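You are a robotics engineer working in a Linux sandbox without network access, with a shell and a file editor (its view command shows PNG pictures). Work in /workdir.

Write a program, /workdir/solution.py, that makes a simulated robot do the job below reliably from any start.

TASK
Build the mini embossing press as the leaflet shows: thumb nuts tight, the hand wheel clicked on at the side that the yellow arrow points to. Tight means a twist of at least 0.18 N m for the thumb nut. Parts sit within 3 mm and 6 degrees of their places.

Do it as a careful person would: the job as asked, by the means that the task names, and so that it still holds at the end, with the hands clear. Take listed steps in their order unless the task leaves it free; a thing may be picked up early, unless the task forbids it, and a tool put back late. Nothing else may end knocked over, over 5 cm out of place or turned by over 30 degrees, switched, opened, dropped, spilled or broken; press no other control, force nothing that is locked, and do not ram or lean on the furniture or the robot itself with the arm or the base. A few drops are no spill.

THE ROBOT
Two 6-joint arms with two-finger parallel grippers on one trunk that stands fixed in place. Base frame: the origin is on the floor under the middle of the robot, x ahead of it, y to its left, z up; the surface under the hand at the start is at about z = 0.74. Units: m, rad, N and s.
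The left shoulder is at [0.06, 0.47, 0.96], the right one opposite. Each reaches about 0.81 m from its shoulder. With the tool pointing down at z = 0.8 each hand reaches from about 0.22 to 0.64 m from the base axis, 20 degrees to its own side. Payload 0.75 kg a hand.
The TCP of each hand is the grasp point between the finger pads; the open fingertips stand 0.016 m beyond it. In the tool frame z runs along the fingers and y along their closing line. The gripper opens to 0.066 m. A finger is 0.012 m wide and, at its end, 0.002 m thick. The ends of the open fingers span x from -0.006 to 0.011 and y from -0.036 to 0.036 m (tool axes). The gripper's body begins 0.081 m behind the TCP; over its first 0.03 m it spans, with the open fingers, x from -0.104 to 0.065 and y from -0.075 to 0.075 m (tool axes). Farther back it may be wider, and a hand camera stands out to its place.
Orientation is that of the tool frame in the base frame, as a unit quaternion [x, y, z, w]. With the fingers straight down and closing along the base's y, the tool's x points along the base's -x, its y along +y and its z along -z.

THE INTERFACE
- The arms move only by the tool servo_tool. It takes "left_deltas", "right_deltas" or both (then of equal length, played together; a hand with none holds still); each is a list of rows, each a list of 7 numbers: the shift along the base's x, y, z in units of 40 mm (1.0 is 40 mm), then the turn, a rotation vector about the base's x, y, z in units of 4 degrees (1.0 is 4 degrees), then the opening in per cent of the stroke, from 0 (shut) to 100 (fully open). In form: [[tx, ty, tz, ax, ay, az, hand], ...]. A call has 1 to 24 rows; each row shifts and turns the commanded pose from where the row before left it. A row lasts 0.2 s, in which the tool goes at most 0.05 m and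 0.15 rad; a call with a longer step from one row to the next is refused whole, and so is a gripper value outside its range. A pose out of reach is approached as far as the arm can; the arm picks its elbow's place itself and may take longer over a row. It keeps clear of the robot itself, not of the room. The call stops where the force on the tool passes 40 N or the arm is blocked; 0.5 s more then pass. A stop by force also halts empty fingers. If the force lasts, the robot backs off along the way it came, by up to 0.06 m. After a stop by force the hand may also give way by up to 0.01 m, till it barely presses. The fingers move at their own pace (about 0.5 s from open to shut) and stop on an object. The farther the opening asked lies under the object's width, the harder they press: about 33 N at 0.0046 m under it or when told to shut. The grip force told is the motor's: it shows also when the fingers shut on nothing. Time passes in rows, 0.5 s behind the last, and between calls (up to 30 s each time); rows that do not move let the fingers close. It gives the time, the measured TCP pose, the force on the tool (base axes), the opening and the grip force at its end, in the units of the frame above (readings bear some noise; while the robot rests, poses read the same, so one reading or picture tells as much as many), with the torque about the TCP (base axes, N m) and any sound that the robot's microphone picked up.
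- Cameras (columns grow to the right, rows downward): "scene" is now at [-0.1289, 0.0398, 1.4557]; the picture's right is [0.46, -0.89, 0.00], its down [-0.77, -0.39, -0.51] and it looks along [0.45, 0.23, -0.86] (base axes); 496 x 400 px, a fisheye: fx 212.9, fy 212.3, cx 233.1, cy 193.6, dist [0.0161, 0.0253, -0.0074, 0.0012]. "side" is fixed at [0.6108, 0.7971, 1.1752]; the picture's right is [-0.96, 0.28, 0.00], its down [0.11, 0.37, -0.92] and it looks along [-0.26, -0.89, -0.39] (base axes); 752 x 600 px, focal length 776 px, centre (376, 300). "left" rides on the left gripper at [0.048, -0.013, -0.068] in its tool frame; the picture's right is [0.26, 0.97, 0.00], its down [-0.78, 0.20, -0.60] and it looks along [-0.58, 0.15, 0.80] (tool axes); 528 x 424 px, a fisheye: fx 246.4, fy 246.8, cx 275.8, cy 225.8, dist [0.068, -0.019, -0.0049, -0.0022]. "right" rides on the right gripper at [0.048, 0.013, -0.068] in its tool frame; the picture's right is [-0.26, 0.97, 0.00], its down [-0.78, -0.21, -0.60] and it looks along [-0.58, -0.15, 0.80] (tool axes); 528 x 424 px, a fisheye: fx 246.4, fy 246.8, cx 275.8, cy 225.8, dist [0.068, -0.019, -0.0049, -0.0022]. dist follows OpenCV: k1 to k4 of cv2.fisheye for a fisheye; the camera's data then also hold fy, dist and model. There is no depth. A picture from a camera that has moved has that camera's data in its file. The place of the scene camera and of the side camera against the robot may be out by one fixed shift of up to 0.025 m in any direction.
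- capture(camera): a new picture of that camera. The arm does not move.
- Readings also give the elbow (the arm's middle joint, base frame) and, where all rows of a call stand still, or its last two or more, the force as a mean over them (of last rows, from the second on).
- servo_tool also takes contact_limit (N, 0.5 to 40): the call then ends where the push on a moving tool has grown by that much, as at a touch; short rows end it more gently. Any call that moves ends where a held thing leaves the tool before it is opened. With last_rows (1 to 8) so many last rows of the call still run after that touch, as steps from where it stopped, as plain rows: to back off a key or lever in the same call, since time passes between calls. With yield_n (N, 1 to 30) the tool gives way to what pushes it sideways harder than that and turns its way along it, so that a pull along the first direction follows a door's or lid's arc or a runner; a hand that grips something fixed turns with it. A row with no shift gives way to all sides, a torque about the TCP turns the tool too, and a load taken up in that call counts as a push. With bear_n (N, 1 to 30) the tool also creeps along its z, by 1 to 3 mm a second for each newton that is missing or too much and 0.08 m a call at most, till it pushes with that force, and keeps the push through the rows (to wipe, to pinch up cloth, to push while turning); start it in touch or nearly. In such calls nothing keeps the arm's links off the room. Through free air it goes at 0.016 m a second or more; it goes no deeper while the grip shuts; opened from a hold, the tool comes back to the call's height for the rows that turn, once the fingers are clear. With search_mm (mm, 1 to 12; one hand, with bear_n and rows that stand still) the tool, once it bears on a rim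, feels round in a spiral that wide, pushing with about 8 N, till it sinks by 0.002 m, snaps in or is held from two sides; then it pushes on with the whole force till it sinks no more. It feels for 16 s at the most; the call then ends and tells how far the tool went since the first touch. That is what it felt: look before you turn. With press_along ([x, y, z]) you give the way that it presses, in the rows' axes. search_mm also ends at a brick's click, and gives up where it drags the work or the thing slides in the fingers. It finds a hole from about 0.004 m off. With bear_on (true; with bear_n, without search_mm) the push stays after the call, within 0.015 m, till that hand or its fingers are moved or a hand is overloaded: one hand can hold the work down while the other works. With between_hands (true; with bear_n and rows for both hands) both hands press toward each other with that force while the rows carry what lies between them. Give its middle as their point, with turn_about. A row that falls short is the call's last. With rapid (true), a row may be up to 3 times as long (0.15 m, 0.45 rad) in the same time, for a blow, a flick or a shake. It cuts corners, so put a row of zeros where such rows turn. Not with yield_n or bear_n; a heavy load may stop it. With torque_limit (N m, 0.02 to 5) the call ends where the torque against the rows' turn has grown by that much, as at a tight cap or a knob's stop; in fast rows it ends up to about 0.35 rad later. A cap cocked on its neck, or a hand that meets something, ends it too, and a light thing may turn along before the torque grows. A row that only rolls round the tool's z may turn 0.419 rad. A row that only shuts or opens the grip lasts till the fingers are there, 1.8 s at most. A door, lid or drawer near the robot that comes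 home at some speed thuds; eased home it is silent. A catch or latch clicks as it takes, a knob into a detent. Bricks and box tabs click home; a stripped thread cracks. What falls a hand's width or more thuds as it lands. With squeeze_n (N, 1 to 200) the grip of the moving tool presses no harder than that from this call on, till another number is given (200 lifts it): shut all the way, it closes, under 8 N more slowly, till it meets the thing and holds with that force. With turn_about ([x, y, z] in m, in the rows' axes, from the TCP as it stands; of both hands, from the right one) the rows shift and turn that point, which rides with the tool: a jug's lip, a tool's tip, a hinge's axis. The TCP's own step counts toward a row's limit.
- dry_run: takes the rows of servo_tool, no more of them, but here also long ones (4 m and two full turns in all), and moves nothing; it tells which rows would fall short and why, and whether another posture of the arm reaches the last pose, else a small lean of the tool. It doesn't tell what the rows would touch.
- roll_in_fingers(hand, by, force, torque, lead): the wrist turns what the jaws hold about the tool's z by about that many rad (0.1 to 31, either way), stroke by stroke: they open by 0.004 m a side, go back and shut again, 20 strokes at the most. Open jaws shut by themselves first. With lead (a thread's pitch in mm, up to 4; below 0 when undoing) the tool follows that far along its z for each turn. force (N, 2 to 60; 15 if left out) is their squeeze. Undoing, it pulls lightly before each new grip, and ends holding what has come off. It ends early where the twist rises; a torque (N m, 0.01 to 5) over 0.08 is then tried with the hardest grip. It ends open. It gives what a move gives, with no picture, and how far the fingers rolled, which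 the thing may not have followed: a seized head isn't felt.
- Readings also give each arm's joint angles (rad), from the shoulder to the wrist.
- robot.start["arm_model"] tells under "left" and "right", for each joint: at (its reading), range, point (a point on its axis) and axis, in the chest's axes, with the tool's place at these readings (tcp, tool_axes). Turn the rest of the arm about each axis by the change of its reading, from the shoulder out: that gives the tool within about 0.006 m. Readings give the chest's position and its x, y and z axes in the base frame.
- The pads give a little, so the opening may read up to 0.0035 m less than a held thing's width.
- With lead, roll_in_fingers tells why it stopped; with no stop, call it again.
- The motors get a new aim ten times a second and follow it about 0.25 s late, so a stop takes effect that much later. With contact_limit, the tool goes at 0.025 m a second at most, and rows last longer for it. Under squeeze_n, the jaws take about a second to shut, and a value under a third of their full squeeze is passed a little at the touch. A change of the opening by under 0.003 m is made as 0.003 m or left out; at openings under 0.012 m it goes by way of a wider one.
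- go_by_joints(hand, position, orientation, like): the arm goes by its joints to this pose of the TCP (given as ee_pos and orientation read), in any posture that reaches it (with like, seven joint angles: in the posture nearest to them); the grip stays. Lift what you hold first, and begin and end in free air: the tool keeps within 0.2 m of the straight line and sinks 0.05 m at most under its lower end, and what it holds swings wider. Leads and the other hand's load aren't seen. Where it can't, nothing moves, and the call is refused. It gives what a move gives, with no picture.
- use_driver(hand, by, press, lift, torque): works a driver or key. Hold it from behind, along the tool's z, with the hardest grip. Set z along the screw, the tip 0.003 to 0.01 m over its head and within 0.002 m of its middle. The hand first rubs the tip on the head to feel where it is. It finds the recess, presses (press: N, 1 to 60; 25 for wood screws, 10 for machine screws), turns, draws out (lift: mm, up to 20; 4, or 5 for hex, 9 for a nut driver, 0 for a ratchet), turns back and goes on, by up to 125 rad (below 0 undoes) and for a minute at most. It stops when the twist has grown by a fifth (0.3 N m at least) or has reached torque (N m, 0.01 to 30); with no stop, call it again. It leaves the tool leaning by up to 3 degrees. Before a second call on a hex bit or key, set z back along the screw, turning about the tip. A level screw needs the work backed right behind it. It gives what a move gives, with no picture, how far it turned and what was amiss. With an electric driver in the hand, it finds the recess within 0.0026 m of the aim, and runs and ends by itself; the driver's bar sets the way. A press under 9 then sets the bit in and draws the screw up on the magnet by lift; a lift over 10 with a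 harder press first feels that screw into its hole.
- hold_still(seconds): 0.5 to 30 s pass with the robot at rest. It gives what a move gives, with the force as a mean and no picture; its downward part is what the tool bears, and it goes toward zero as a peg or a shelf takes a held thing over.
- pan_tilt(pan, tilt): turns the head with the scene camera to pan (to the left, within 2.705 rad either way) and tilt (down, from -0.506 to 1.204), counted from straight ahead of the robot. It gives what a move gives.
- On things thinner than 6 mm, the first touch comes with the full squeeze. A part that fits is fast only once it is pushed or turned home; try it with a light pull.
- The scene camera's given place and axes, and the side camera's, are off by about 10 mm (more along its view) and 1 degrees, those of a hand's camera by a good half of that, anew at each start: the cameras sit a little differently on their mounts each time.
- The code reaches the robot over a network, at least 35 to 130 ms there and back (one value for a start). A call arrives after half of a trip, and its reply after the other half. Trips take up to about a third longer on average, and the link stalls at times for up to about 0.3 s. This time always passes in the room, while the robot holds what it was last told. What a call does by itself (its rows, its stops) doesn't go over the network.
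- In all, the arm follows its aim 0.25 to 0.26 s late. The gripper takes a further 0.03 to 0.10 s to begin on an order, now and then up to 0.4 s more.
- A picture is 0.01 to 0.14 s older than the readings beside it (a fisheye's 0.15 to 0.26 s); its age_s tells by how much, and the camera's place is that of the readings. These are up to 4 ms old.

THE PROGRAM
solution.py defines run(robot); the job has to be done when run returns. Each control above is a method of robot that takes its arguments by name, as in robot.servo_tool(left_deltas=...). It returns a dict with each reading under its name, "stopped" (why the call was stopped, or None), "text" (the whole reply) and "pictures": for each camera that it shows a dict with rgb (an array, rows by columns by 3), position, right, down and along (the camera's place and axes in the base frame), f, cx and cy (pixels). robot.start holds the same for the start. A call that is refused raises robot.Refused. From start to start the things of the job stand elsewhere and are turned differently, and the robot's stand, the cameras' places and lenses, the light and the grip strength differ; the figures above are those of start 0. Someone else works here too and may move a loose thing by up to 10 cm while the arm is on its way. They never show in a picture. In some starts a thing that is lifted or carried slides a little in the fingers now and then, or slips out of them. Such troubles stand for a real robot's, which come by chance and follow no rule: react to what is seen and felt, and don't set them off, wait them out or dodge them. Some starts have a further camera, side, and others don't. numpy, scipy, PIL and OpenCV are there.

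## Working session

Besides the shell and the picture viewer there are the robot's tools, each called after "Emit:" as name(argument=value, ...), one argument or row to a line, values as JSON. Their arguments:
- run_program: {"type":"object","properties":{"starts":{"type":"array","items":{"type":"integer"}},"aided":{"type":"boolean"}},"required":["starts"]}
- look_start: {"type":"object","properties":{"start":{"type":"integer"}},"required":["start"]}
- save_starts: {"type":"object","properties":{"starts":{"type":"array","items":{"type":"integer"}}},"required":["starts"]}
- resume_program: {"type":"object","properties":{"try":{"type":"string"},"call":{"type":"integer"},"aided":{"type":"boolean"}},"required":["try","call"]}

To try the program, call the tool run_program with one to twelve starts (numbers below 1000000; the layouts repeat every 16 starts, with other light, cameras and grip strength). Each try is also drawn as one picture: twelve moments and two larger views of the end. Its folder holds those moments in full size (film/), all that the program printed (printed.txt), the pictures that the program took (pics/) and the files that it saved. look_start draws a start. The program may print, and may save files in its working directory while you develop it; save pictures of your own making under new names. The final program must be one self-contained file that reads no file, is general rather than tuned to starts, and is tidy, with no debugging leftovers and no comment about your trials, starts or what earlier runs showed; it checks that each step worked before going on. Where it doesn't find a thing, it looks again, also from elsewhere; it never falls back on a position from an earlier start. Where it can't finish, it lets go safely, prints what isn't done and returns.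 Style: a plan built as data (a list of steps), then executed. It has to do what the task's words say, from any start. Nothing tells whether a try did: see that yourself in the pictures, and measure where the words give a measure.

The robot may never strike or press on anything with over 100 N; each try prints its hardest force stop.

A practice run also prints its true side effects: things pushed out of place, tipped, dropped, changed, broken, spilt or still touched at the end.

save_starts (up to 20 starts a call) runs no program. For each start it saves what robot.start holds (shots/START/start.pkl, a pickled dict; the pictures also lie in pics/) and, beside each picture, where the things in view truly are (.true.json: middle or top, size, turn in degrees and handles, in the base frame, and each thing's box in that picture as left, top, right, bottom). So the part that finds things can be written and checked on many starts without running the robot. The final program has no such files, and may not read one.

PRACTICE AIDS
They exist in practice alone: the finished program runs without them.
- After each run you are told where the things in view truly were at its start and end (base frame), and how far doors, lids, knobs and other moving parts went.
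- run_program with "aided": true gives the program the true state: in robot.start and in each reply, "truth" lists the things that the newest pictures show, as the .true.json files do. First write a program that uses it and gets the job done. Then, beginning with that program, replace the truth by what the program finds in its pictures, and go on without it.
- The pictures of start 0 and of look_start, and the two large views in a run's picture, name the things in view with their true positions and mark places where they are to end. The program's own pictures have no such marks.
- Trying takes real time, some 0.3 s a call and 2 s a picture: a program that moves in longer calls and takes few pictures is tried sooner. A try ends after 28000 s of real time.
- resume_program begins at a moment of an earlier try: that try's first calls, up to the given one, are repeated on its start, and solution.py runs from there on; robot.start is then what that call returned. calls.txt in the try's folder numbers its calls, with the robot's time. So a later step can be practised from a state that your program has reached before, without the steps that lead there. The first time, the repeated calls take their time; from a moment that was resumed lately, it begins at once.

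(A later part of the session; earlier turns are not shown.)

```bash
cd /workdir; cat src/d_arm.py src/e_hand.py src/f_search.py
```

```text
# ---------------------------------------------------------------- one arm's geometry

TOOL_AT_ZERO = np.array([[0.0, 0, 1], [0, 1, 0], [-1, 0, 0]])
DOWN = np.diag([-1.0, 1, -1])
ERROR_SIGMAS = np.r_[[0.01, 0.01, 0.01, 0.06, 0.06, 0.02], [0.025, 0.025, 0.012], [0.005, 0.005, 0.08],
                     [0.008] * 3, [0.008] * 3]


def about(axis, a):
    """Rotation matrices about a coordinate axis, for an angle or an array of them."""
    a = np.asarray(a, float)
    R = np.zeros(a.shape + (3, 3))
    i, j = (axis + 1) % 3, (axis + 2) % 3
    R[..., axis, axis] = 1
    R[..., i, i] = R[..., j, j] = np.cos(a)
    R[..., j, i] = np.sin(a)
    R[..., i, j] = -np.sin(a)
    return R


def told_pose(reply, hand):
    return pose(reply[hand + "_ee_pos"], Rotation.from_quat(reply[hand + "_orientation"]).as_matrix())


class Arm:
    """Six joints: waist, shoulder, elbow, and a wrist that rolls, pitches and rolls.

    `chain` and `joints` convert between joint angles and the pose that the robot tells.
    `tool` and `solve` do the same for the true pose in the world, using `error`: the joints'
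    offsets, a shift and turn of the arm's foot, and a shift and turn of the camera on its mount.
    These are learnt from the pictures of the survey."""

    size = len(ERROR_SIGMAS)
    info = np.diag(1 / ERROR_SIGMAS ** 2)

    def __init__(self, start, hand):
        model = start["arm_model"][hand]
        used = [i for i, (low, high) in enumerate(model["range"]) if high > low]
        points = np.array(model["point"])[used]
        self.limits = np.array(model["range"])[used]
        self.sense = np.sign(model["axis"][used[0]][2])
        self.shoulder = points[1] + start["chest position"]
        upper = points[2] - points[1]
        self.upper, self.fore = np.linalg.norm(upper), np.linalg.norm(points[4] - points[2])
        self.hand = np.linalg.norm(model["tcp"] - points[4])
        heading = about(2, self.sense * model["at"][used[0]]) @ X
        self.crook = np.arctan2(upper @ heading, upper[2]) - model["at"][used[1]]
        self.side = 1 if hand == "left" else -1
        self.mount = pose(np.array([47.52, -12.56 * self.side, -67.82]) * MM,
                          about(2, (90 - 14.81 * self.side) * DEG) @ about(0, -36.63 * DEG))
        self.error = np.zeros(self.size)
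        self.grey = USUAL_GREY

    def chain(self, q, places=False):
        waist = about(2, self.sense * q[0])
        fore = waist @ about(1, q[1] + q[2] - np.pi / 2)
        rolled = fore @ about(0, self.sense * q[3])
        R = rolled @ about(1, q[4]) @ about(0, self.sense * q[5]) @ TOOL_AT_ZERO
        elbow = self.shoulder + waist @ about(1, q[1] + self.crook) @ Z * self.upper
        wrist = elbow + fore[:, 0] * self.fore
        T = pose(wrist + R[:, 2] * self.hand, R)
        if not places:
            return T
        axes = np.array([Z * self.sense, waist[:, 1], waist[:, 1], fore[:, 0] * self.sense,
                         rolled[:, 1], R[:, 2] * self.sense])
        return T, np.array([self.shoulder, self.shoulder, elbow, wrist, wrist, wrist]), axes

    def jacobian(self, q):
        T, places, axes = self.chain(q, True)
        return np.vstack([cross(axes, T[:3, 3] - places).T, axes.T])

    def joints(self, T):
        """Joint angles for one told pose or many, elbow up and wrist pitched down; NaN out of reach."""
        R = T[..., :3, :3]
        wrist = T[..., :3, 3] - R[..., 2] * self.hand - self.shoulder
        heading = np.arctan2(wrist[..., 1], wrist[..., 0])
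        span = np.linalg.norm(wrist, axis=-1)
        with np.errstate(invalid="ignore"):
            lift = np.arccos((span ** 2 + self.upper ** 2 - self.fore ** 2) / (2 * span * self.upper))
            bend = np.arccos((span ** 2 - self.upper ** 2 - self.fore ** 2) / (2 * self.upper * self.fore))
        lean = np.arccos(wrist[..., 2] / span) - lift
        fore = about(2, heading) @ about(1, lean + bend - np.pi / 2)
        W = np.swapaxes(fore, -1, -2) @ R @ TOOL_AT_ZERO.T
        return np.stack([self.sense * heading, lean - self.crook, bend + self.crook,
                         self.sense * np.arctan2(W[..., 1, 0], -W[..., 2, 0]),
                         np.arccos(np.clip(W[..., 0, 0], -1, 1)),
                         self.sense * np.arctan2(W[..., 0, 1], W[..., 0, 2])], -1)

    def foot(self, error):
        R = rot(error[9:12])
        return pose(self.shoulder + error[6:9] - R @ self.shoulder, R)

    def tool(self, q, error=None):
        error = self.error if error is None else error
        return self.foot(error) @ self.chain(q + error[:6])

    def solve(self, T):
        return self.joints(inv(self.foot(self.error)) @ T) - self.error[:6]

    def eye(self, error=None):
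        """The camera's pose in the tool's frame."""
        return nudged(self.mount, (self.error if error is None else error)[12:])

    def camera(self, q, error=None):
        return self.tool(q, error) @ self.eye(error)

    def comfort(self, q):
        """How far (rad) the joints are from their stops, a straight elbow and a straight wrist."""
        room = np.minimum(q - self.limits[:, 0], self.limits[:, 1] - q).min(-1)
        room = np.minimum(room, np.minimum(q[..., 2] - self.crook - 0.35, q[..., 4] - 0.2))
        return np.nan_to_num(np.minimum(room, 1.75 - np.abs(q[..., 3])), nan=-1)

    def sway(self, q):
        """How the camera's pose changes with `error`."""
        foot = self.foot(self.error)
        _, places, axes = self.chain(q + self.error[:6], True)
        places, axes, at = apply(foot, places), axes @ foot[:3, :3].T, self.camera(q)[:3, 3]
        J = np.zeros((6, self.size))
        J[:, :6] = np.vstack([cross(axes, at - places).T, axes.T])
        J[:, 6:12] = np.eye(6)
        J[:3, 9:12] = cross(np.eye(3), at - places[0]).T
        J[:3, 12:15] = J[3:, 15:] = self.tool(q)[:3, :3]
        return J

    def tie(self):
        return self.error, [(self, np.eye(self.size))]

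    def move(self, step):
        self.error = self.error + step
# ---------------------------------------------------------------- driving one arm

DEAD_BAND = np.array([2.0, 14.0, 5.5, 2.5, 3.5, 2.5]) * 1e-3
RECOIL = np.array([10.0, 6, 9, 21, 9, 19]) * 1e-3
STIFFNESS = np.array([45.0, 265, 227, 10, 37, 10])
SAG = 0.045
OPEN = 66 * MM
ROW_SHIFT, ROW_TURN = 0.048, 0.145
MIRROR = np.diag([1.0, -1, 1, 1])


def eased(rows):
    """Shares of a way at the end of each row, for a move that would take that many rows at full speed."""
    speeds = np.r_[0.5, np.ones(int(rows)), 0.6, 0.25]
    return np.cumsum(speeds) / speeds.sum()


class Bulk:
    """Several bodies taken as one, to tell clearances."""

    def __init__(self, bodies):
        self.solids = Solids.joined([body.solids() for body in bodies])
        self.points = np.concatenate([body.hull() for body in bodies])
        self.girth = np.concatenate([body.shape.girth for body in bodies])

    def clearance(self, other, T, limit):
        """The gap between this bulk and another placed at T, at most limit."""
        return min(self.solids.distance(apply(T, other.points), other.girth, limit),
                   other.solids.distance(apply(inv(T), self.points), self.girth, limit))


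class Hand(Arm):
    """An arm with its gripper, and what has been asked of them.

    `q` is where the joints are and `want` where they should be. The motors are sent to `aim`,
    which leads `want` by the sag and by `slack`, the part of the friction's dead band taken up."""

    def __init__(self, start, name):
        super().__init__(start, name)
        self.name = name
        self.bias, self.snaps = np.zeros(6), 0
        self.read(start)
        self.want = self.q
        self.slack = np.zeros(6)
        self.aim = self.q - self.sag(self.q)
        self.opening = OPEN
        self.load = None
        self.grasp = self.meant = self.hop = self.way_out = self.clear_at = None

    def read(self, reply):
        self.told = told_pose(reply, self.name)
        self.q = self.joints(nudged(self.told, self.bias))
        self.gap = reply[self.name + "_finger_gap"]
        self.twist = -self.told[:3, 2] @ reply[self.name + "_moment"]

    def reread(self, q):
        """Take over the posture that comes with a picture, and learn from it the bias of the other readings."""
        self.snaps += 1
        self.bias += (between(self.told, self.chain(q)) - self.bias) / min(self.snaps, 12)
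        self.want, self.q = self.want + q - self.q, q
        self.carry()

    @property
    def T(self):
        return self.tool(self.q)

    def carry(self):
        if self.load:
            self.load.put(self.T @ self.grasp)

    def loosen_load(self, shift, turn):
        """Let a fit slide and turn the load between the pads, but hardly out of their plane."""
        slip = self.grasp @ inv(self.meant)
        load, T = self.load, self.T
        load.prior = T @ pose(slip[:3, 3] * [1, 0, 1], about(1, rotvec(slip[:3, :3])[1])) @ self.meant
        at_pads = np.eye(6)
        at_pads[:3, 3:] = cross(np.eye(3), T[:3, 3] - load.T[:3, 3]).T
        at_pads = np.kron(np.eye(2), T[:3, :3].T) @ at_pads
        load.info = at_pads.T @ sigmas([shift, 0.4 * MM, shift], [0.4 * DEG, turn, 0.4 * DEG]) @ at_pads

    def gripper(self, T, gap):
        """The two fingers and the palm, with the tool at T."""
        out = pose(Y * gap / 2)
        return [Body("finger", T @ out), Body("finger", T @ MIRROR @ out),
                Body("palm", T if self.side > 0 else T @ MIRROR)]

    @functools.lru_cache(None)
    def bulk(self, gap):
        return Bulk(self.gripper(np.eye(4), gap))

    def forearm(self, q):
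        """The forearm's pose."""
        _, places, axes = self.chain(q + self.error[:6], True)
        along = axes[3] * self.sense
        return self.foot(self.error) @ pose(places[3], np.c_[along, axes[1], cross(along, axes[1])])

    def bodies(self):
        return self.gripper(self.T, self.gap) + [Body("forearm", self.forearm(self.q))]

    def sag(self, q):
        reach = np.linalg.norm((self.chain(q)[:3, 3] - self.shoulder)[:2])
        return np.array([0, SAG * reach, 0, 0, 0, 0])

    def rows_to(self, aim, pace=1):
        """Rows that take the command to these joint angles."""
        step = between(self.chain(self.aim), self.chain(aim))
        self.aim = aim
        count = int(max(np.linalg.norm(step[:3]) / ROW_SHIFT, np.linalg.norm(step[3:]) / ROW_TURN) / pace) + 1
        row = np.r_[step[:3] / 0.04, step[3:] / (4 * DEG)] / count
        return [row.tolist() + [float(100 * np.clip(self.opening / OPEN, 0, 1))]] * count

    def rows(self, path, pace=1):
        """Rows that lead the joints along the path, crossing the dead band where a joint turns back."""
        rows = []
        for q in path:
            step = q - self.want
            slack = np.where(np.abs(step) > 2e-4, np.sign(step) * DEAD_BAND, self.slack)
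            rows += self.rows_to(self.aim + step + slack - self.slack - self.sag(q) + self.sag(self.want), pace)
            self.want, self.slack = q, slack
        return rows

    def easing(self):
        """Rows that take all strain off the joints without moving them."""
        aim = self.aim + self.q - self.want - self.slack
        self.want, self.slack = self.q, np.zeros(6)
        start = self.aim
        return [row for share in eased(np.abs(aim - start).max() / 0.03) for row in self.rows_to(start + (aim - start) * share)]

    def forget_aim(self):
        """After a stop the robot commands the pose that it has."""
        self.want, self.slack, self.aim = self.q, self.sag(self.q), self.q

    def give(self, q, force, torque=(0, 0, 0)):
        """How far the joints must be asked beyond q for the tool to push and twist that hard."""
        return self.jacobian(q).T @ np.r_[force, torque] / STIFFNESS

    def trim(self, miss, lever, tolerance):
        """The joint step that best makes up for a small miss of the point at `lever` from the TCP.
        A joint that would have to turn back is used only if that is worth its uncertain dead band."""
        J = self.jacobian(self.q + self.error[:6])
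        J[:3] += cross(J[3:].T, lever).T
        J, miss = J / tolerance[:, None], miss / tolerance
        best, least = np.zeros(6), miss @ miss
        for used in itertools.product((0, 1), repeat=5):
            K = J * np.r_[1, used]
            step = np.linalg.solve(K.T @ K + np.eye(6) / 0.03 ** 2, K.T @ miss)
            doubt = (0.15 * np.abs(np.sign(step) * DEAD_BAND - self.slack) + 3e-4) * (step != 0)
            cost = ((J @ step - miss) ** 2).sum() + ((J * doubt) ** 2).sum()
            if cost < least:
                best, least = step, cost
        return best

    def ramp(self, start, end):
        """A short, slow path from one posture to another."""
        return [start + (end - start) * share for share in eased(np.abs(end - start).max() / 0.02)]

    def swing(self, start, end, shift=0.034, turn=0.12):
        """A path from one posture to another, straight in joint space and gentle at its ends."""
        marks = [self.chain(start + (end - start) * t) for t in np.linspace(0, 1, 7)]
        moves = np.array([apart(a, b) for a, b in zip(marks, marks[1:])])
        return [start + (end - start) * t for t in eased((moves / [shift, turn]).max() * 6)]

    def line(self, start, end, shift=0.008, turn=0.06):
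        """A path of the true tool from one pose to another, straight in space."""
        step = between(start, end)
        rows = max(np.linalg.norm(step[:3]) / shift, np.linalg.norm(step[3:]) / turn)
        return list(self.solve(np.array([nudged(start, step * t) for t in eased(rows)])))

    def swoop(self, start, end):
        """A path by way of one pose to another. Every joint is drawn back at the first,
        so that friction holds them all alike at the second."""
        first, last = self.solve(start), self.solve(end)
        recoil = np.sign(last - first + 5e-4) * RECOIL
        return self.line(self.tool(self.want), start, 12 * MM) \
            + [first - recoil * share for share in (1, 1, 0.6, 0.25)] + self.line(start, end, 3 * MM)

    def leaning(self, x, y, z, heading, tilt):
        """Poses whose camera looks along `heading` and whose fingers lean away from the shoulder."""
        x, y, z, heading, tilt = np.broadcast_arrays(x, y, z, heading, tilt)
        out = np.arctan2(y - self.shoulder[1], x - self.shoulder[0])
        T = np.tile(np.eye(4), x.shape + (1, 1))
        T[..., :3, :3] = about(2, out) @ about(1, -tilt) @ about(2, heading - out) @ DOWN
        T[..., :3, 3] = np.stack([x, y, z], -1)
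        return T
# ---------------------------------------------------------------- finding things in pictures

UPRIGHT = np.eye(3)
ON_SIDE, ON_END, UPSIDE_DOWN = about(0, np.pi / 2), about(1, np.pi / 2), about(0, np.pi)
# For each kind: the ways it may lie, each with the turns (degrees) to try about the vertical.
HALF_TURN, FULL_TURN = range(0, 180, 30), range(0, 360, 30)
POSTURES = dict(
    base=[(UPRIGHT, range(0, 180, 20))],
    board=[(UPRIGHT, range(0, 180, 6))],
    leaflet=[(about(1, 29 * DEG), range(-30, 31, 10))],
    frame=[(UPRIGHT, HALF_TURN), (ON_SIDE, FULL_TURN), (ON_END, FULL_TURN)],
    bridge=[(UPRIGHT, HALF_TURN), (about(1, 0.3), FULL_TURN), (about(1, 0.6), FULL_TURN), (about(0, 0.25), FULL_TURN)],
    bed=[(UPRIGHT, range(0, 180, 22)), (ON_SIDE, HALF_TURN), (ON_END, HALF_TURN)],
    wheel=[(UPRIGHT, FULL_TURN), (ON_SIDE, [0]), (ON_SIDE.T, [0])],
    nut=[(UPRIGHT, [0]), (ON_SIDE, FULL_TURN)],
    block=[(UPRIGHT, HALF_TURN), (ON_SIDE, HALF_TURN), (ON_END, HALF_TURN)],
    rubber=[(UPRIGHT, range(0, 180, 20))],
    steel=[(UPRIGHT, range(0, 360, 20))],
)
CELL = 4 * MM
SEEN, SURE, CLEARLY_SEEN = 0.45, 0.55, 0.72
# Things that look much the same when turned about, and how they are then turned.
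NEAR_TWINS = dict(base=pose(R=about(2, np.pi)), steel=pose(R=about(2, np.pi)),
                  wheel=pose(-36 * MM * Y, about(2, np.pi)), nut=pose(4.3 * MM * Z, UPSIDE_DOWN))


def ground(low, high, z):
    """A level lattice of points."""
    axes = np.arange(low[0], high[0], CELL), np.arange(low[1], high[1], CELL), [z]
    return np.stack(np.meshgrid(*axes, indexing="ij"), -1)[:, :, 0]


def lying(kind, R, place, level=BOARD_TOP):
    """The pose of a part that lies at a level with this rotation, its middle over this place."""
    shape = SHAPES[kind]
    lowest = (shape.hull @ R[2] - shape.girth).min()
    level = TABLE_TOP if kind in ("board", "leaflet") else level
    return pose(np.r_[(place - R @ shape.middle)[:2], level - lowest], R)


def agreement(views, lattice, colour, known):
    """How well the views agree that each point has this colour."""
    points = lattice.reshape(-1, 3)
    votes, voters = np.full(len(points), 0.05 * np.log(0.1)), np.full(len(points), 0.05)
    for view in views:
        weight = view.sees(points, known) / (1 + (np.linalg.norm(points - view.T[:3, 3], axis=1) / 0.35) ** 2)
        votes += weight * np.log(0.1 + 0.9 * view.chance(view.project(points), COLOURS.index(colour)))
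        voters += weight
    return np.exp(votes / voters).reshape(lattice.shape[:2])


def guesses_at(kind, views, low, high, known, count, level=BOARD_TOP):
    """The poses in which a part would best fill the space that has its colour, and no more than that."""
    shape = SHAPES[kind]
    rotations = [about(2, turn * DEG) @ R for R, turns in POSTURES[kind] for turn in turns]
    standing = Body(kind, lying(kind, rotations[0], Z, level))
    top = standing.T[2, 3] if kind == "base" else standing.hull()[:, 2].max()
    lattices = [ground(low, high, level + share * (top - level)) for share in (0.2, 0.5, 0.8)]
    slices = [agreement(views, lattice, shape.colour, known) for lattice in lattices]
    half = (int(shape.reach / CELL) + 3) * CELL
    scores = []
    for R in rotations:
        solids = shape.convex.moved(lying(kind, R, np.zeros(3), level), 1.5 * MM if kind != "leaflet" else CELL)
        cuts = [solids.contain(ground([-half] * 2, [half + CELL / 2] * 2, lattice[0, 0, 2])) for lattice in lattices]
        cores = np.array(cuts, float)
        rims = np.array([cv2.dilate(core, np.ones((7, 7))) for core in cores]) - cores
        kernels = cores / cores.sum() - 0.7 * rims / rims.sum()
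        scores.append(sum(cv2.filter2D(cut, -1, kernel) for cut, kernel in zip(slices, kernels)))
    scores, guesses = np.array(scores), []
    info = np.diag(1 / np.array([0.02, 0.02, 0.008, 0.2, 0.2, 0.5]) ** 2)
    while len(guesses) < count and scores.max() > 0.05:
        k, i, j = np.unravel_index(scores.argmax(), scores.shape)
        guesses.append(Body(kind, lying(kind, rotations[k], lattices[0][i, j], level), info))
        near = np.linalg.norm(lattices[0] - lattices[0][i, j], axis=-1) < 0.6 * shape.reach
        scores[:, near] *= 0.9
        scores[k, near] = 0
    return guesses


def clearest(views, body, known, count):
    """The views that show most of a body."""
    def shown(view):
        return view.sees(body.hull()[::5], known).sum() / np.linalg.norm(view.T[:3, 3] - body.middle()) ** 2
    return [view for view in sorted(views, key=shown, reverse=True)[:count] if shown(view) > 0]


def confirm(body, views, known):
    """Fit a guess to the pictures, and tell how well it matches them."""
    views = clearest(views, body, known, 4)
    wide = np.clip(body.shape.reach / MM / 4, 6, 20)
    for reaches in ((wide, wide * 0.7, 4), (wide * 0.7, 4, 3, 2)):
        quality = match(fit(views, [body] + body.riders, [body], reaches, known + body.riders)) if views else 0
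        if quality < SURE / 2:
            break
    return quality


def right_way_round(body, views, known):
    if body.kind not in NEAR_TWINS:
        return body
    twin = Body(body.kind, body.T @ NEAR_TWINS[body.kind])
    rivals = body.loosen(5 * MM, 0.1), twin.loosen(5 * MM, 0.1)
    views = clearest(views, body, known, 8)
    return max(rivals, key=lambda rival: match(fit(views, [rival], [rival], (4, 3, 2), known)))


def find(kind, count, views, low, high, known, level=BOARD_TOP):
    """Up to `count` things of a kind within an area, besides those known."""
    found = []
    while len(found) < count:
        guesses = guesses_at(kind, views, low, high, known + found, 14, level)
        tried = [(confirm(guess, views, known + found), guess) for guess in guesses]
        quality, body = max(tried, key=lambda pair: pair[0], default=(0, None))
        if body and kind == "nut":
            standing = Body(kind, lying(kind, UPRIGHT, body.middle(), level), body.info)
            quality, body = max((quality, body), (confirm(standing, views, known + found), standing),
                                key=lambda pair: pair[0])
        if quality < SURE:
            break
        found.append(right_way_round(body, views, known + found))
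    return found
```

```bash
cd /workdir; cat src/g_cell.py src/h_survey.py
```

```text
# ---------------------------------------------------------------- moving and looking

class Trouble(Exception):
    """Something did not go as it should."""


ROOM = 18 * MM
LIFTS = [np.array([0, shoulder, elbow, 0, pitch, 0]) for shoulder, elbow, pitch in
         ((0, 0, 0), (-0.15, 0, 0.15), (-0.4, 0.3, 0.1), (-0.3, 0, 0.3), (-0.7, 0.5, 0.2))]


class Lookouts:
    """The poses, well above everything on the table, from which one hand may take a picture."""

    def __init__(self, hand, view):
        self.hand, self.view = hand, view
        self.tools = hand.leaning(*np.meshgrid(
            np.arange(0.25, 0.63, 0.04), hand.side * np.arange(-0.14, 0.57, 0.04), (0.925, 0.975),
            np.arange(0, 360, 30) * DEG, np.array([0, 15, 30, 42]) * DEG)).reshape(-1, 4, 4)
        self.update(np.inf)

    def update(self, farthest):
        """Keep those that the arm reaches as now calibrated, and map the part of the picture between the fingers."""
        hand, view = self.hand, self.view
        q = hand.solve(self.tools)
        usable = (hand.comfort(q) > 0.1) & (self.tools[:, 0, 3] < farthest)
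        self.q, self.cameras = q[usable], self.tools[usable] @ hand.eye()
        fingers = Solids.joined([finger.solids(4 * MM) for finger in hand.gripper(np.eye(4), OPEN)[:2]])
        free = np.zeros(view.valid.shape, np.uint8)
        for pixels in np.array_split(np.argwhere(view.valid), 30):
            ends = apply(hand.eye(), view.rays(pixels[:, ::-1]))
            free[tuple(pixels.T)] = fingers.hit(hand.eye()[:3, 3], ends) > 1
        self.margin = cv2.distanceTransform(free, cv2.DIST_L2, 5) / view.focal[0]

    def sight(self, point):
        """For each lookout: how far off a point is, and by what angle it is clear of fingers and frame."""
        local = np.einsum("ki,kij->kj", point - self.cameras[:, :3, 3], self.cameras[:, :3, :3])
        return np.linalg.norm(local, axis=-1), self.margin[self.view.cell(self.view.pixels(local))]

    def ranked(self, body, hiders, bonus=1):
        """The numbers of good lookouts for a body, best first."""
        distance, margin = self.sight(body.middle())
        merit = np.clip(margin / (0.1 + body.shape.reach / distance), 0, 1) * bonus / distance
        shortlist, points = np.argsort(-merit)[:800:4], body.hull()[::4]
        shown = [(hiders.hit(self.cameras[k, :3, 3], points) > 1).mean() for k in shortlist]
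        return shortlist[np.argsort(-merit[shortlist] * shown)]

    def varied(self, centre, radius, farthest, count, taken):
        """Postures that all show a ball, as unlike each other and those already taken as can be."""
        distance, margin = self.sight(centre)
        spare = np.minimum(margin - radius / distance, 2 * (farthest - distance))
        q = self.q[spare >= min(0, np.sort(spare)[-8 * count])]
        scale, chosen = np.array([2, 1.5, 1.5, 1.5, 1.5, 0.6]), []
        for _ in range(count):
            others = np.array(taken + chosen or [q.mean(0)])
            chosen.append(q[np.linalg.norm((q[:, None] - others) * scale, axis=2).min(1).argmax()])
        return chosen


class Cell:
    """The robot, and what it knows of the things before it."""

    def __init__(self, robot):
        self.robot = robot
        self.hands = [Hand(robot.start, name) for name in HANDS]
        self.lookouts = {hand: Lookouts(hand, View(robot.start["pictures"][hand.name])) for hand in self.hands}
        self.furniture = Body("furniture", np.eye(4))
        self.things = []
        self.heard = ""

    def other(self, hand):
        return self.hands[hand is self.hands[0]]

    def command(self, tool, **arguments):
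        reply = getattr(self.robot, tool)(**arguments)
        self.heard += reply.get("heard") or ""
        for hand in self.hands:
            hand.read(reply)
            hand.carry()
        return reply

    def play(self, rows, still=1, **options):
        """Send each hand its rows, and some still ones after them. A stop raises Trouble."""
        count = max(map(len, rows.values())) + still
        deltas = {hand.name + "_deltas": own + [[0] * 6 + own[-1][6:]] * (count - len(own))
                  for hand, own in rows.items()}
        for first in range(0, count, 24):
            try:
                reply = self.command("servo_tool", **{name: own[first:first + 24] for name, own in deltas.items()}, **options)
                stop = reply["stopped"]
            except self.robot.Refused as refusal:
                stop = refusal
            if stop:
                for hand in rows:
                    hand.forget_aim()
                raise Trouble(stop)

    def lead(self, hand, path, still=1):
        """Lead an arm along a path of joint angles."""
        if not np.isfinite(path).all():
            raise Trouble("out of reach")
        self.play({hand: hand.rows(path)}, still)

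    def follow(self, hand, path, still=1):
        """The same for a free arm, which has no strain in it wherever it ends."""
        self.lead(hand, path, still)
        hand.want = hand.q

    def slide(self, hand, T, speed=0.012):
        self.follow(hand, hand.line(hand.T, T, speed))

    def set_fingers(self, hand, opening, squeeze=200):
        hand.opening = opening
        self.play({hand: hand.rows_to(hand.aim)}, squeeze_n=squeeze)

    def relax(self, hand, opening, squeeze=200):
        """Take the strain off the arm, and set the fingers."""
        rows = hand.easing()
        hand.opening = opening
        self.play({hand: rows + hand.rows_to(hand.aim)}, squeeze_n=squeeze)

    def obstacles(self, hand=None, but=()):
        """Everything that stands about, with the other arm if a hand is given."""
        arm = self.other(hand).bodies() if hand else []
        return Bulk([body for body in [self.furniture] + self.things + arm if body not in but])

    def route(self, hand, goal):
        """A path to a posture that keeps clear of everything, or None."""
        load = [Body(hand.load.kind, hand.grasp)] if hand.load else []
        world = self.obstacles(hand, [hand.load])
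        gripper, forearm = Bulk(hand.gripper(np.eye(4), max(hand.gap, hand.opening)) + load), \
            Bulk([Body("forearm", np.eye(4))])

        def room(q):
            return min(world.clearance(gripper, hand.tool(q), ROOM), world.clearance(forearm, hand.forearm(q), ROOM))

        ends = [(hand.tool(q)[:3, 3], room(q)) for q in (hand.q, goal)]

        def clear(q):
            place = hand.tool(q)[:3, 3]
            wanted = min(ROOM, *(gap - 2 * MM + 0.15 * np.linalg.norm((place - end)[:2]) for end, gap in ends))
            return room(q) >= wanted and (hand.comfort(q) > min(0, hand.comfort(hand.q)) - 0.1)

        @functools.lru_cache(None)
        def passable(a, b):
            return all(clear(q) for q in hand.swing(np.array(a), np.array(b), 0.015, 0.1))

        def exits(q):
            T = hand.tool(q)
            firsts = [q] + [hand.solve(U) for U in (shifted(T, 0.05 * Z), shifted(T, 0.09 * Z), backed(T, 0.06))]
            return [[q, first, first + up] for first in firsts if np.isfinite(first).all() for up in LIFTS]

        def length(marks):
            legs = np.linalg.norm(np.diff(marks, axis=0), axis=1)
            return legs.sum() + 0.1 * np.count_nonzero(legs)

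        for marks in sorted((out + back[::-1] for out in exits(hand.q) for back in exits(goal)), key=length):
            legs = [(a, b) for a, b in zip(marks, marks[1:]) if (a != b).any()]
            if all(passable(tuple(a), tuple(b)) for a, b in sorted(legs, key=lambda leg: length(leg))):
                return [q for a, b in legs for q in hand.swing(a, b)] or [goal]
        return None

    def travel(self, hand, goal):
        """Go to a posture, after sending the other arm home if it is in the way."""
        if not np.isfinite(goal).all():
            raise Trouble("out of reach")
        arm = Bulk(hand.gripper(hand.tool(goal), OPEN) + [Body("forearm", hand.forearm(goal))])
        crowded = arm.clearance(Bulk(self.other(hand).bodies()), np.eye(4), 2 * ROOM) < 2 * ROOM
        path = None if crowded else self.route(hand, goal)
        if path is None:
            self.park(self.other(hand))
            path = self.route(hand, goal)
        if path is None:
            raise Trouble("no clear way for the " + hand.name + " arm")
        self.follow(hand, path, 2)

    def park(self, hand):
        home = hand.solve(hand.leaning(0.33, 0.38 * hand.side, 1.0, -0.4 * hand.side, 0))
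        if np.abs(hand.q - home).max() > 0.1:
            path = self.route(hand, home)
            if path is None:
                raise Trouble("no clear way home for the " + hand.name + " arm")
            self.follow(hand, path, 0)

    def snap(self, hand):
        view = View(self.robot.capture(camera=hand.name)["pictures"][hand.name], hand)
        hand.reread(view.q)
        view.gap, view.beside = hand.gap, [body.solids() for body in self.other(hand).bodies()[:3]]
        self.mask_fingers(view, 1 * MM)
        return view

    def mask_fingers(self, view, margin):
        view.hiders = view.beside + [finger.solids(margin)
                                     for finger in view.arm.gripper(view.arm.tool(view.q), view.gap)[:2]]

    def tour(self, hand, postures):
        """Take a picture in each of these postures, nearest first."""
        views, postures = [], list(postures)
        while postures:
            goal = postures.pop(int(np.abs(np.array(postures) - hand.q).max(1).argmin()))
            try:
                self.travel(hand, goal)
            except Trouble:
                continue
            views.append(self.snap(hand))
        return views

    def inspect(self, body):
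        """A picture of a body from each hand that can get near enough."""
        hiders = self.obstacles(but=[body] + body.riders).solids
        views = []
        for hand, lookouts in self.lookouts.items():
            best = lookouts.ranked(body, hiders)[0]
            if np.linalg.norm(lookouts.cameras[best, :3, 3] - body.middle()) < 0.4:
                hand.opening = OPEN
                views += self.tour(hand, [lookouts.q[best]])
        return views
# ---------------------------------------------------------------- the first survey

KIT = dict(leaflet=1, frame=2, bed=2, bridge=1, wheel=1, nut=4, block=2, rubber=1, steel=1)
TABLE_LOW, TABLE_HIGH = np.array([0.2, -0.62]), np.array([0.72, 0.62])
LEVEL = np.diag(1 / np.array([0.05, 0.05, 1e-5, 1e-5, 1e-5, 0.2]) ** 2)


def levelled(T, z):
    return pose([*T[:2, 3], z], about(2, np.arctan2(T[1, 0], T[0, 0])))


class Survey(Cell):
    """Finds the things on the table, and with them how the arms and their cameras truly stand."""

    def glimpse_base(self):
        """Where the head camera roughly sees the base."""
        for pan in (0, 0.35, -0.35):
            self.command("pan_tilt", pan=pan, tilt=0.9)
            view = View(self.robot.capture(camera="scene")["pictures"]["scene"])
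            for guess in guesses_at("base", [view], TABLE_LOW, TABLE_HIGH, [], 1):
                return guess.T[:3, 3]
        raise Trouble("the base is not in sight")

    def balance(self, views, place):
        """Take each camera's colours against the grey of the board round the base."""
        points = ground(place - 0.17, place + 0.17, BOARD_TOP).reshape(-1, 3)
        for hand in self.hands:
            own = [view for view in views if view.arm is hand]
            rgb = np.concatenate([view.smooth()[view.cell(view.project(points[view.sees(points)]))] for view in own])
            hand.grey = np.median(rgb[(np.abs(tones(rgb, USUAL_GREY)) < [0.25, 0.15, 0.6]).all(1)], 0)
            for view in own:
                view.sort_colours(hand.grey)

    def adjust(self, views, bodies, reaches):
        """Fit arms, views and bodies together. The first body stays level at its height."""
        for reach in reaches:
            for body in bodies:
                body.loosen(10 * MM, 0.2)
            bodies[0].info = LEVEL
            sightings = fit(views, bodies, self.hands + views + bodies, [reach], self.things)
            for view in views:
                self.mask_fingers(view, 1 * MM)
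        return sightings

    def calibrate(self, place):
        """Look at the base from many sides until both arms' errors are known. Returns the pictures."""
        views, sights = [], {}
        for _ in range(3):
            for hand in self.hands:
                if sum(view.arm is hand for view in sights) < 4:
                    self.park(self.other(hand))
                    taken = [view.q for view in views if view.arm is hand]
                    views += self.tour(hand, self.lookouts[hand].varied(place + 0.02 * Z, 0.12, 0.33, 7, taken))
            self.balance(views, place)
            for view in views:
                self.mask_fingers(view, 5 * MM)
                for seen in find("base", 1, [view], place - 0.17, place + 0.17, []) if view not in sights else []:
                    sights[view] = seen.T
        if any(sum(view.arm is hand for view in sights) < 2 for hand in self.hands):
            raise Trouble("a hand camera does not find the base")
        poses = list(sights.values())
        base = Body("base", levelled(min(poses, key=lambda T: sum(apart(T, U)[0] for U in poses)), BOARD_TOP + 16 * MM))
        self.things = [base]
        for view, T in sights.items():
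            T = min(T, T @ pose(R=about(2, np.pi)), key=lambda U: apart(U, base.T)[1])
            view.T = base.T @ inv(T) @ view.T
        for shift, turn in ((20 * MM, 5 * DEG), (3 * MM, 1 * DEG), (0.2 * MM, 0.05 * DEG)):
            for view in sights:
                view.info = sigmas(shift, turn)
            self.adjust(list(sights), [base], [4])
        for view in views:
            view.T = view.arm.camera(view.q)
        self.adjust(views, [base], [8, 5, 3, 2])
        self.things = [right_way_round(base, views, [])]
        return views

    def cover(self, low, high, views, wanted):
        """More pictures, until every spot of an area has been in about that many from near by."""
        points = ground(low, high, BOARD_TOP + 0.02)[::10, ::10].reshape(-1, 3)

        def worth(distance):
            return np.clip((0.42 - distance) / 0.14, 0, 1)

        lack = np.full(len(points), float(wanted))
        for view in views:
            lack -= view.sees(points) * worth(np.linalg.norm(points - view.T[:3, 3], axis=1))
        offers, chosen = {}, {hand: [] for hand in self.hands}
        for hand, lookouts in self.lookouts.items():
            offers[hand] = np.array([worth(distance) * (margin > 0.08)
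                                     for distance, margin in map(lookouts.sight, points)], np.float32).T
        for _ in range(14):
            gains = {hand: offer @ np.maximum(lack, 0) ** 2 for hand, offer in offers.items()}
            hand = max(gains, key=lambda hand: gains[hand].max())
            if gains[hand].max() < 0.05 * len(points):
                break
            best, cameras = gains[hand].argmax(), self.lookouts[hand].cameras[:, :3, 3]
            chosen[hand].append(self.lookouts[hand].q[best])
            lack = lack - offers[hand][best]
            offers[hand][np.linalg.norm(cameras - cameras[best], axis=1) < 0.07] = 0
        return [view for hand, postures in chosen.items() for view in self.tour(hand, postures)]

    def known(self, kind):
        return [thing for thing in self.things if thing.kind == kind]

    def loose(self, *kinds):
        return [thing for thing in self.things
                if thing.kind in (kinds or KIT) and thing.kind != "leaflet" and not thing.carrier]

    def besides(self, *bodies):
        """The things that may hide others."""
        return [thing for thing in self.things if thing.kind != "board" and thing not in bodies]

    def lacking(self):
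        return {kind: count - len(self.known(kind)) for kind, count in KIT.items() if len(self.known(kind)) < count}

    def find_lacking(self, views, low, high, level=BOARD_TOP):
        for kind, count in self.lacking().items():
            beyond = 0.3 * X[:2] * (kind == "leaflet")
            self.things += find(kind, count, views, low + beyond, high + beyond, self.besides(), level)

    def find_board(self, views):
        for board in find("board", 1, views, self.low - 0.05, self.high + 0.05, self.things):
            board.T = levelled(board.T, BOARD_TOP)
            board.T = board.T @ pose(R=about(2, np.pi * (board.T[0, 0] < 0)))
            self.things.insert(0, board)
            self.adjust(views, self.things, [6, 4, 2])
            self.things.append(Body("cradles", board.T))
            self.things[-1].ride(board)

    def survey(self, step):
        """Calibrate the arms and find all the parts."""
        for hand in self.hands:
            self.park(hand)
        place = self.glimpse_base()
        for lookouts in self.lookouts.values():
            lookouts.update(place[0] + 0.07)
        views = self.calibrate(place)
        self.base = self.things[0]
        place = self.base.T[:3, 3]
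        for lookouts in self.lookouts.values():
            lookouts.update(place[0] + 0.07)
        self.low, self.high = place[:2] - [0.24, 0.43], place[:2] + [0.19, 0.43]
        for wanted in (2.5, 4, 5.5):
            views += self.cover(self.low, self.high, views, wanted)
            if not self.known("board"):
                self.find_board(views)
            self.find_lacking(views, self.low, self.high)
            self.adjust(views, [thing for thing in self.things if not thing.carrier], [4, 3, 2, 2])
            if self.known("board") and not self.lacking():
                break
        if not self.known("board"):
            raise Trouble("the board is not in sight")
        for lookouts in self.lookouts.values():
            lookouts.update(place[0] + 0.1)

    def find_press(self, views):
        """Find the press again, with all that it carries, wherever it has got to."""
        base, others = self.base, self.besides(self.base, *self.base.riders)
        before = base.T
        guesses = [levelled(guess.T @ pose(R=about(2, turn)), before[2, 3]) for turn in (0, np.pi)
                   for guess in guesses_at("base", views, before[:2, 3] - 0.2, before[:2, 3] + 0.2, others, 12)]
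        best, least = before, 0
        for T in [before] + [T for T in guesses if apart(T, before)[1] < 1.2]:
            base.put(T)
            quality = confirm(base.loosen(20 * MM, [0.02, 0.02, 0.3]), views, others)
            if quality > least:
                best, least = base.T, quality
            if quality > CLEARLY_SEEN:
                break
        base.put(best if least > SEEN else before)

    def take_stock(self, seats=()):
        """Look over the table again, and find afresh whatever is no longer where it was.
        A part that has gone may also have fallen into one of these seats, or on the press."""
        views = self.cover(self.low, self.high, [], 3)
        self.find_press(views)
        for part in self.loose():
            if confirm(part.loosen(4 * MM, 0.15), views, self.besides(part)) < SURE:
                self.things.remove(part)
        note("  lacking", self.lacking())
        for wanted in (4.5, 6, 7.5):
            for kind, place in seats:
                part = Body(kind, self.base.T @ place).loosen(3 * MM, 0.05)
                if kind in self.lacking() and confirm(part, views, self.besides()) > SURE:
                    self.things.append(part)
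            self.find_lacking(views, self.low - 0.06, self.high + 0.06)
            for height in (0, 36 * MM, 90 * MM):
                place = self.base.T[:3, 3]
                self.find_lacking(views, place[:2] - 0.11, place[:2] + 0.11, place[2] + height)
            note("  lacking", self.lacking(), len(views))
            if set(self.lacking()) <= {"leaflet"}:
                break
            views += self.cover(self.low - 0.04, self.high + 0.04, views, wanted)
```

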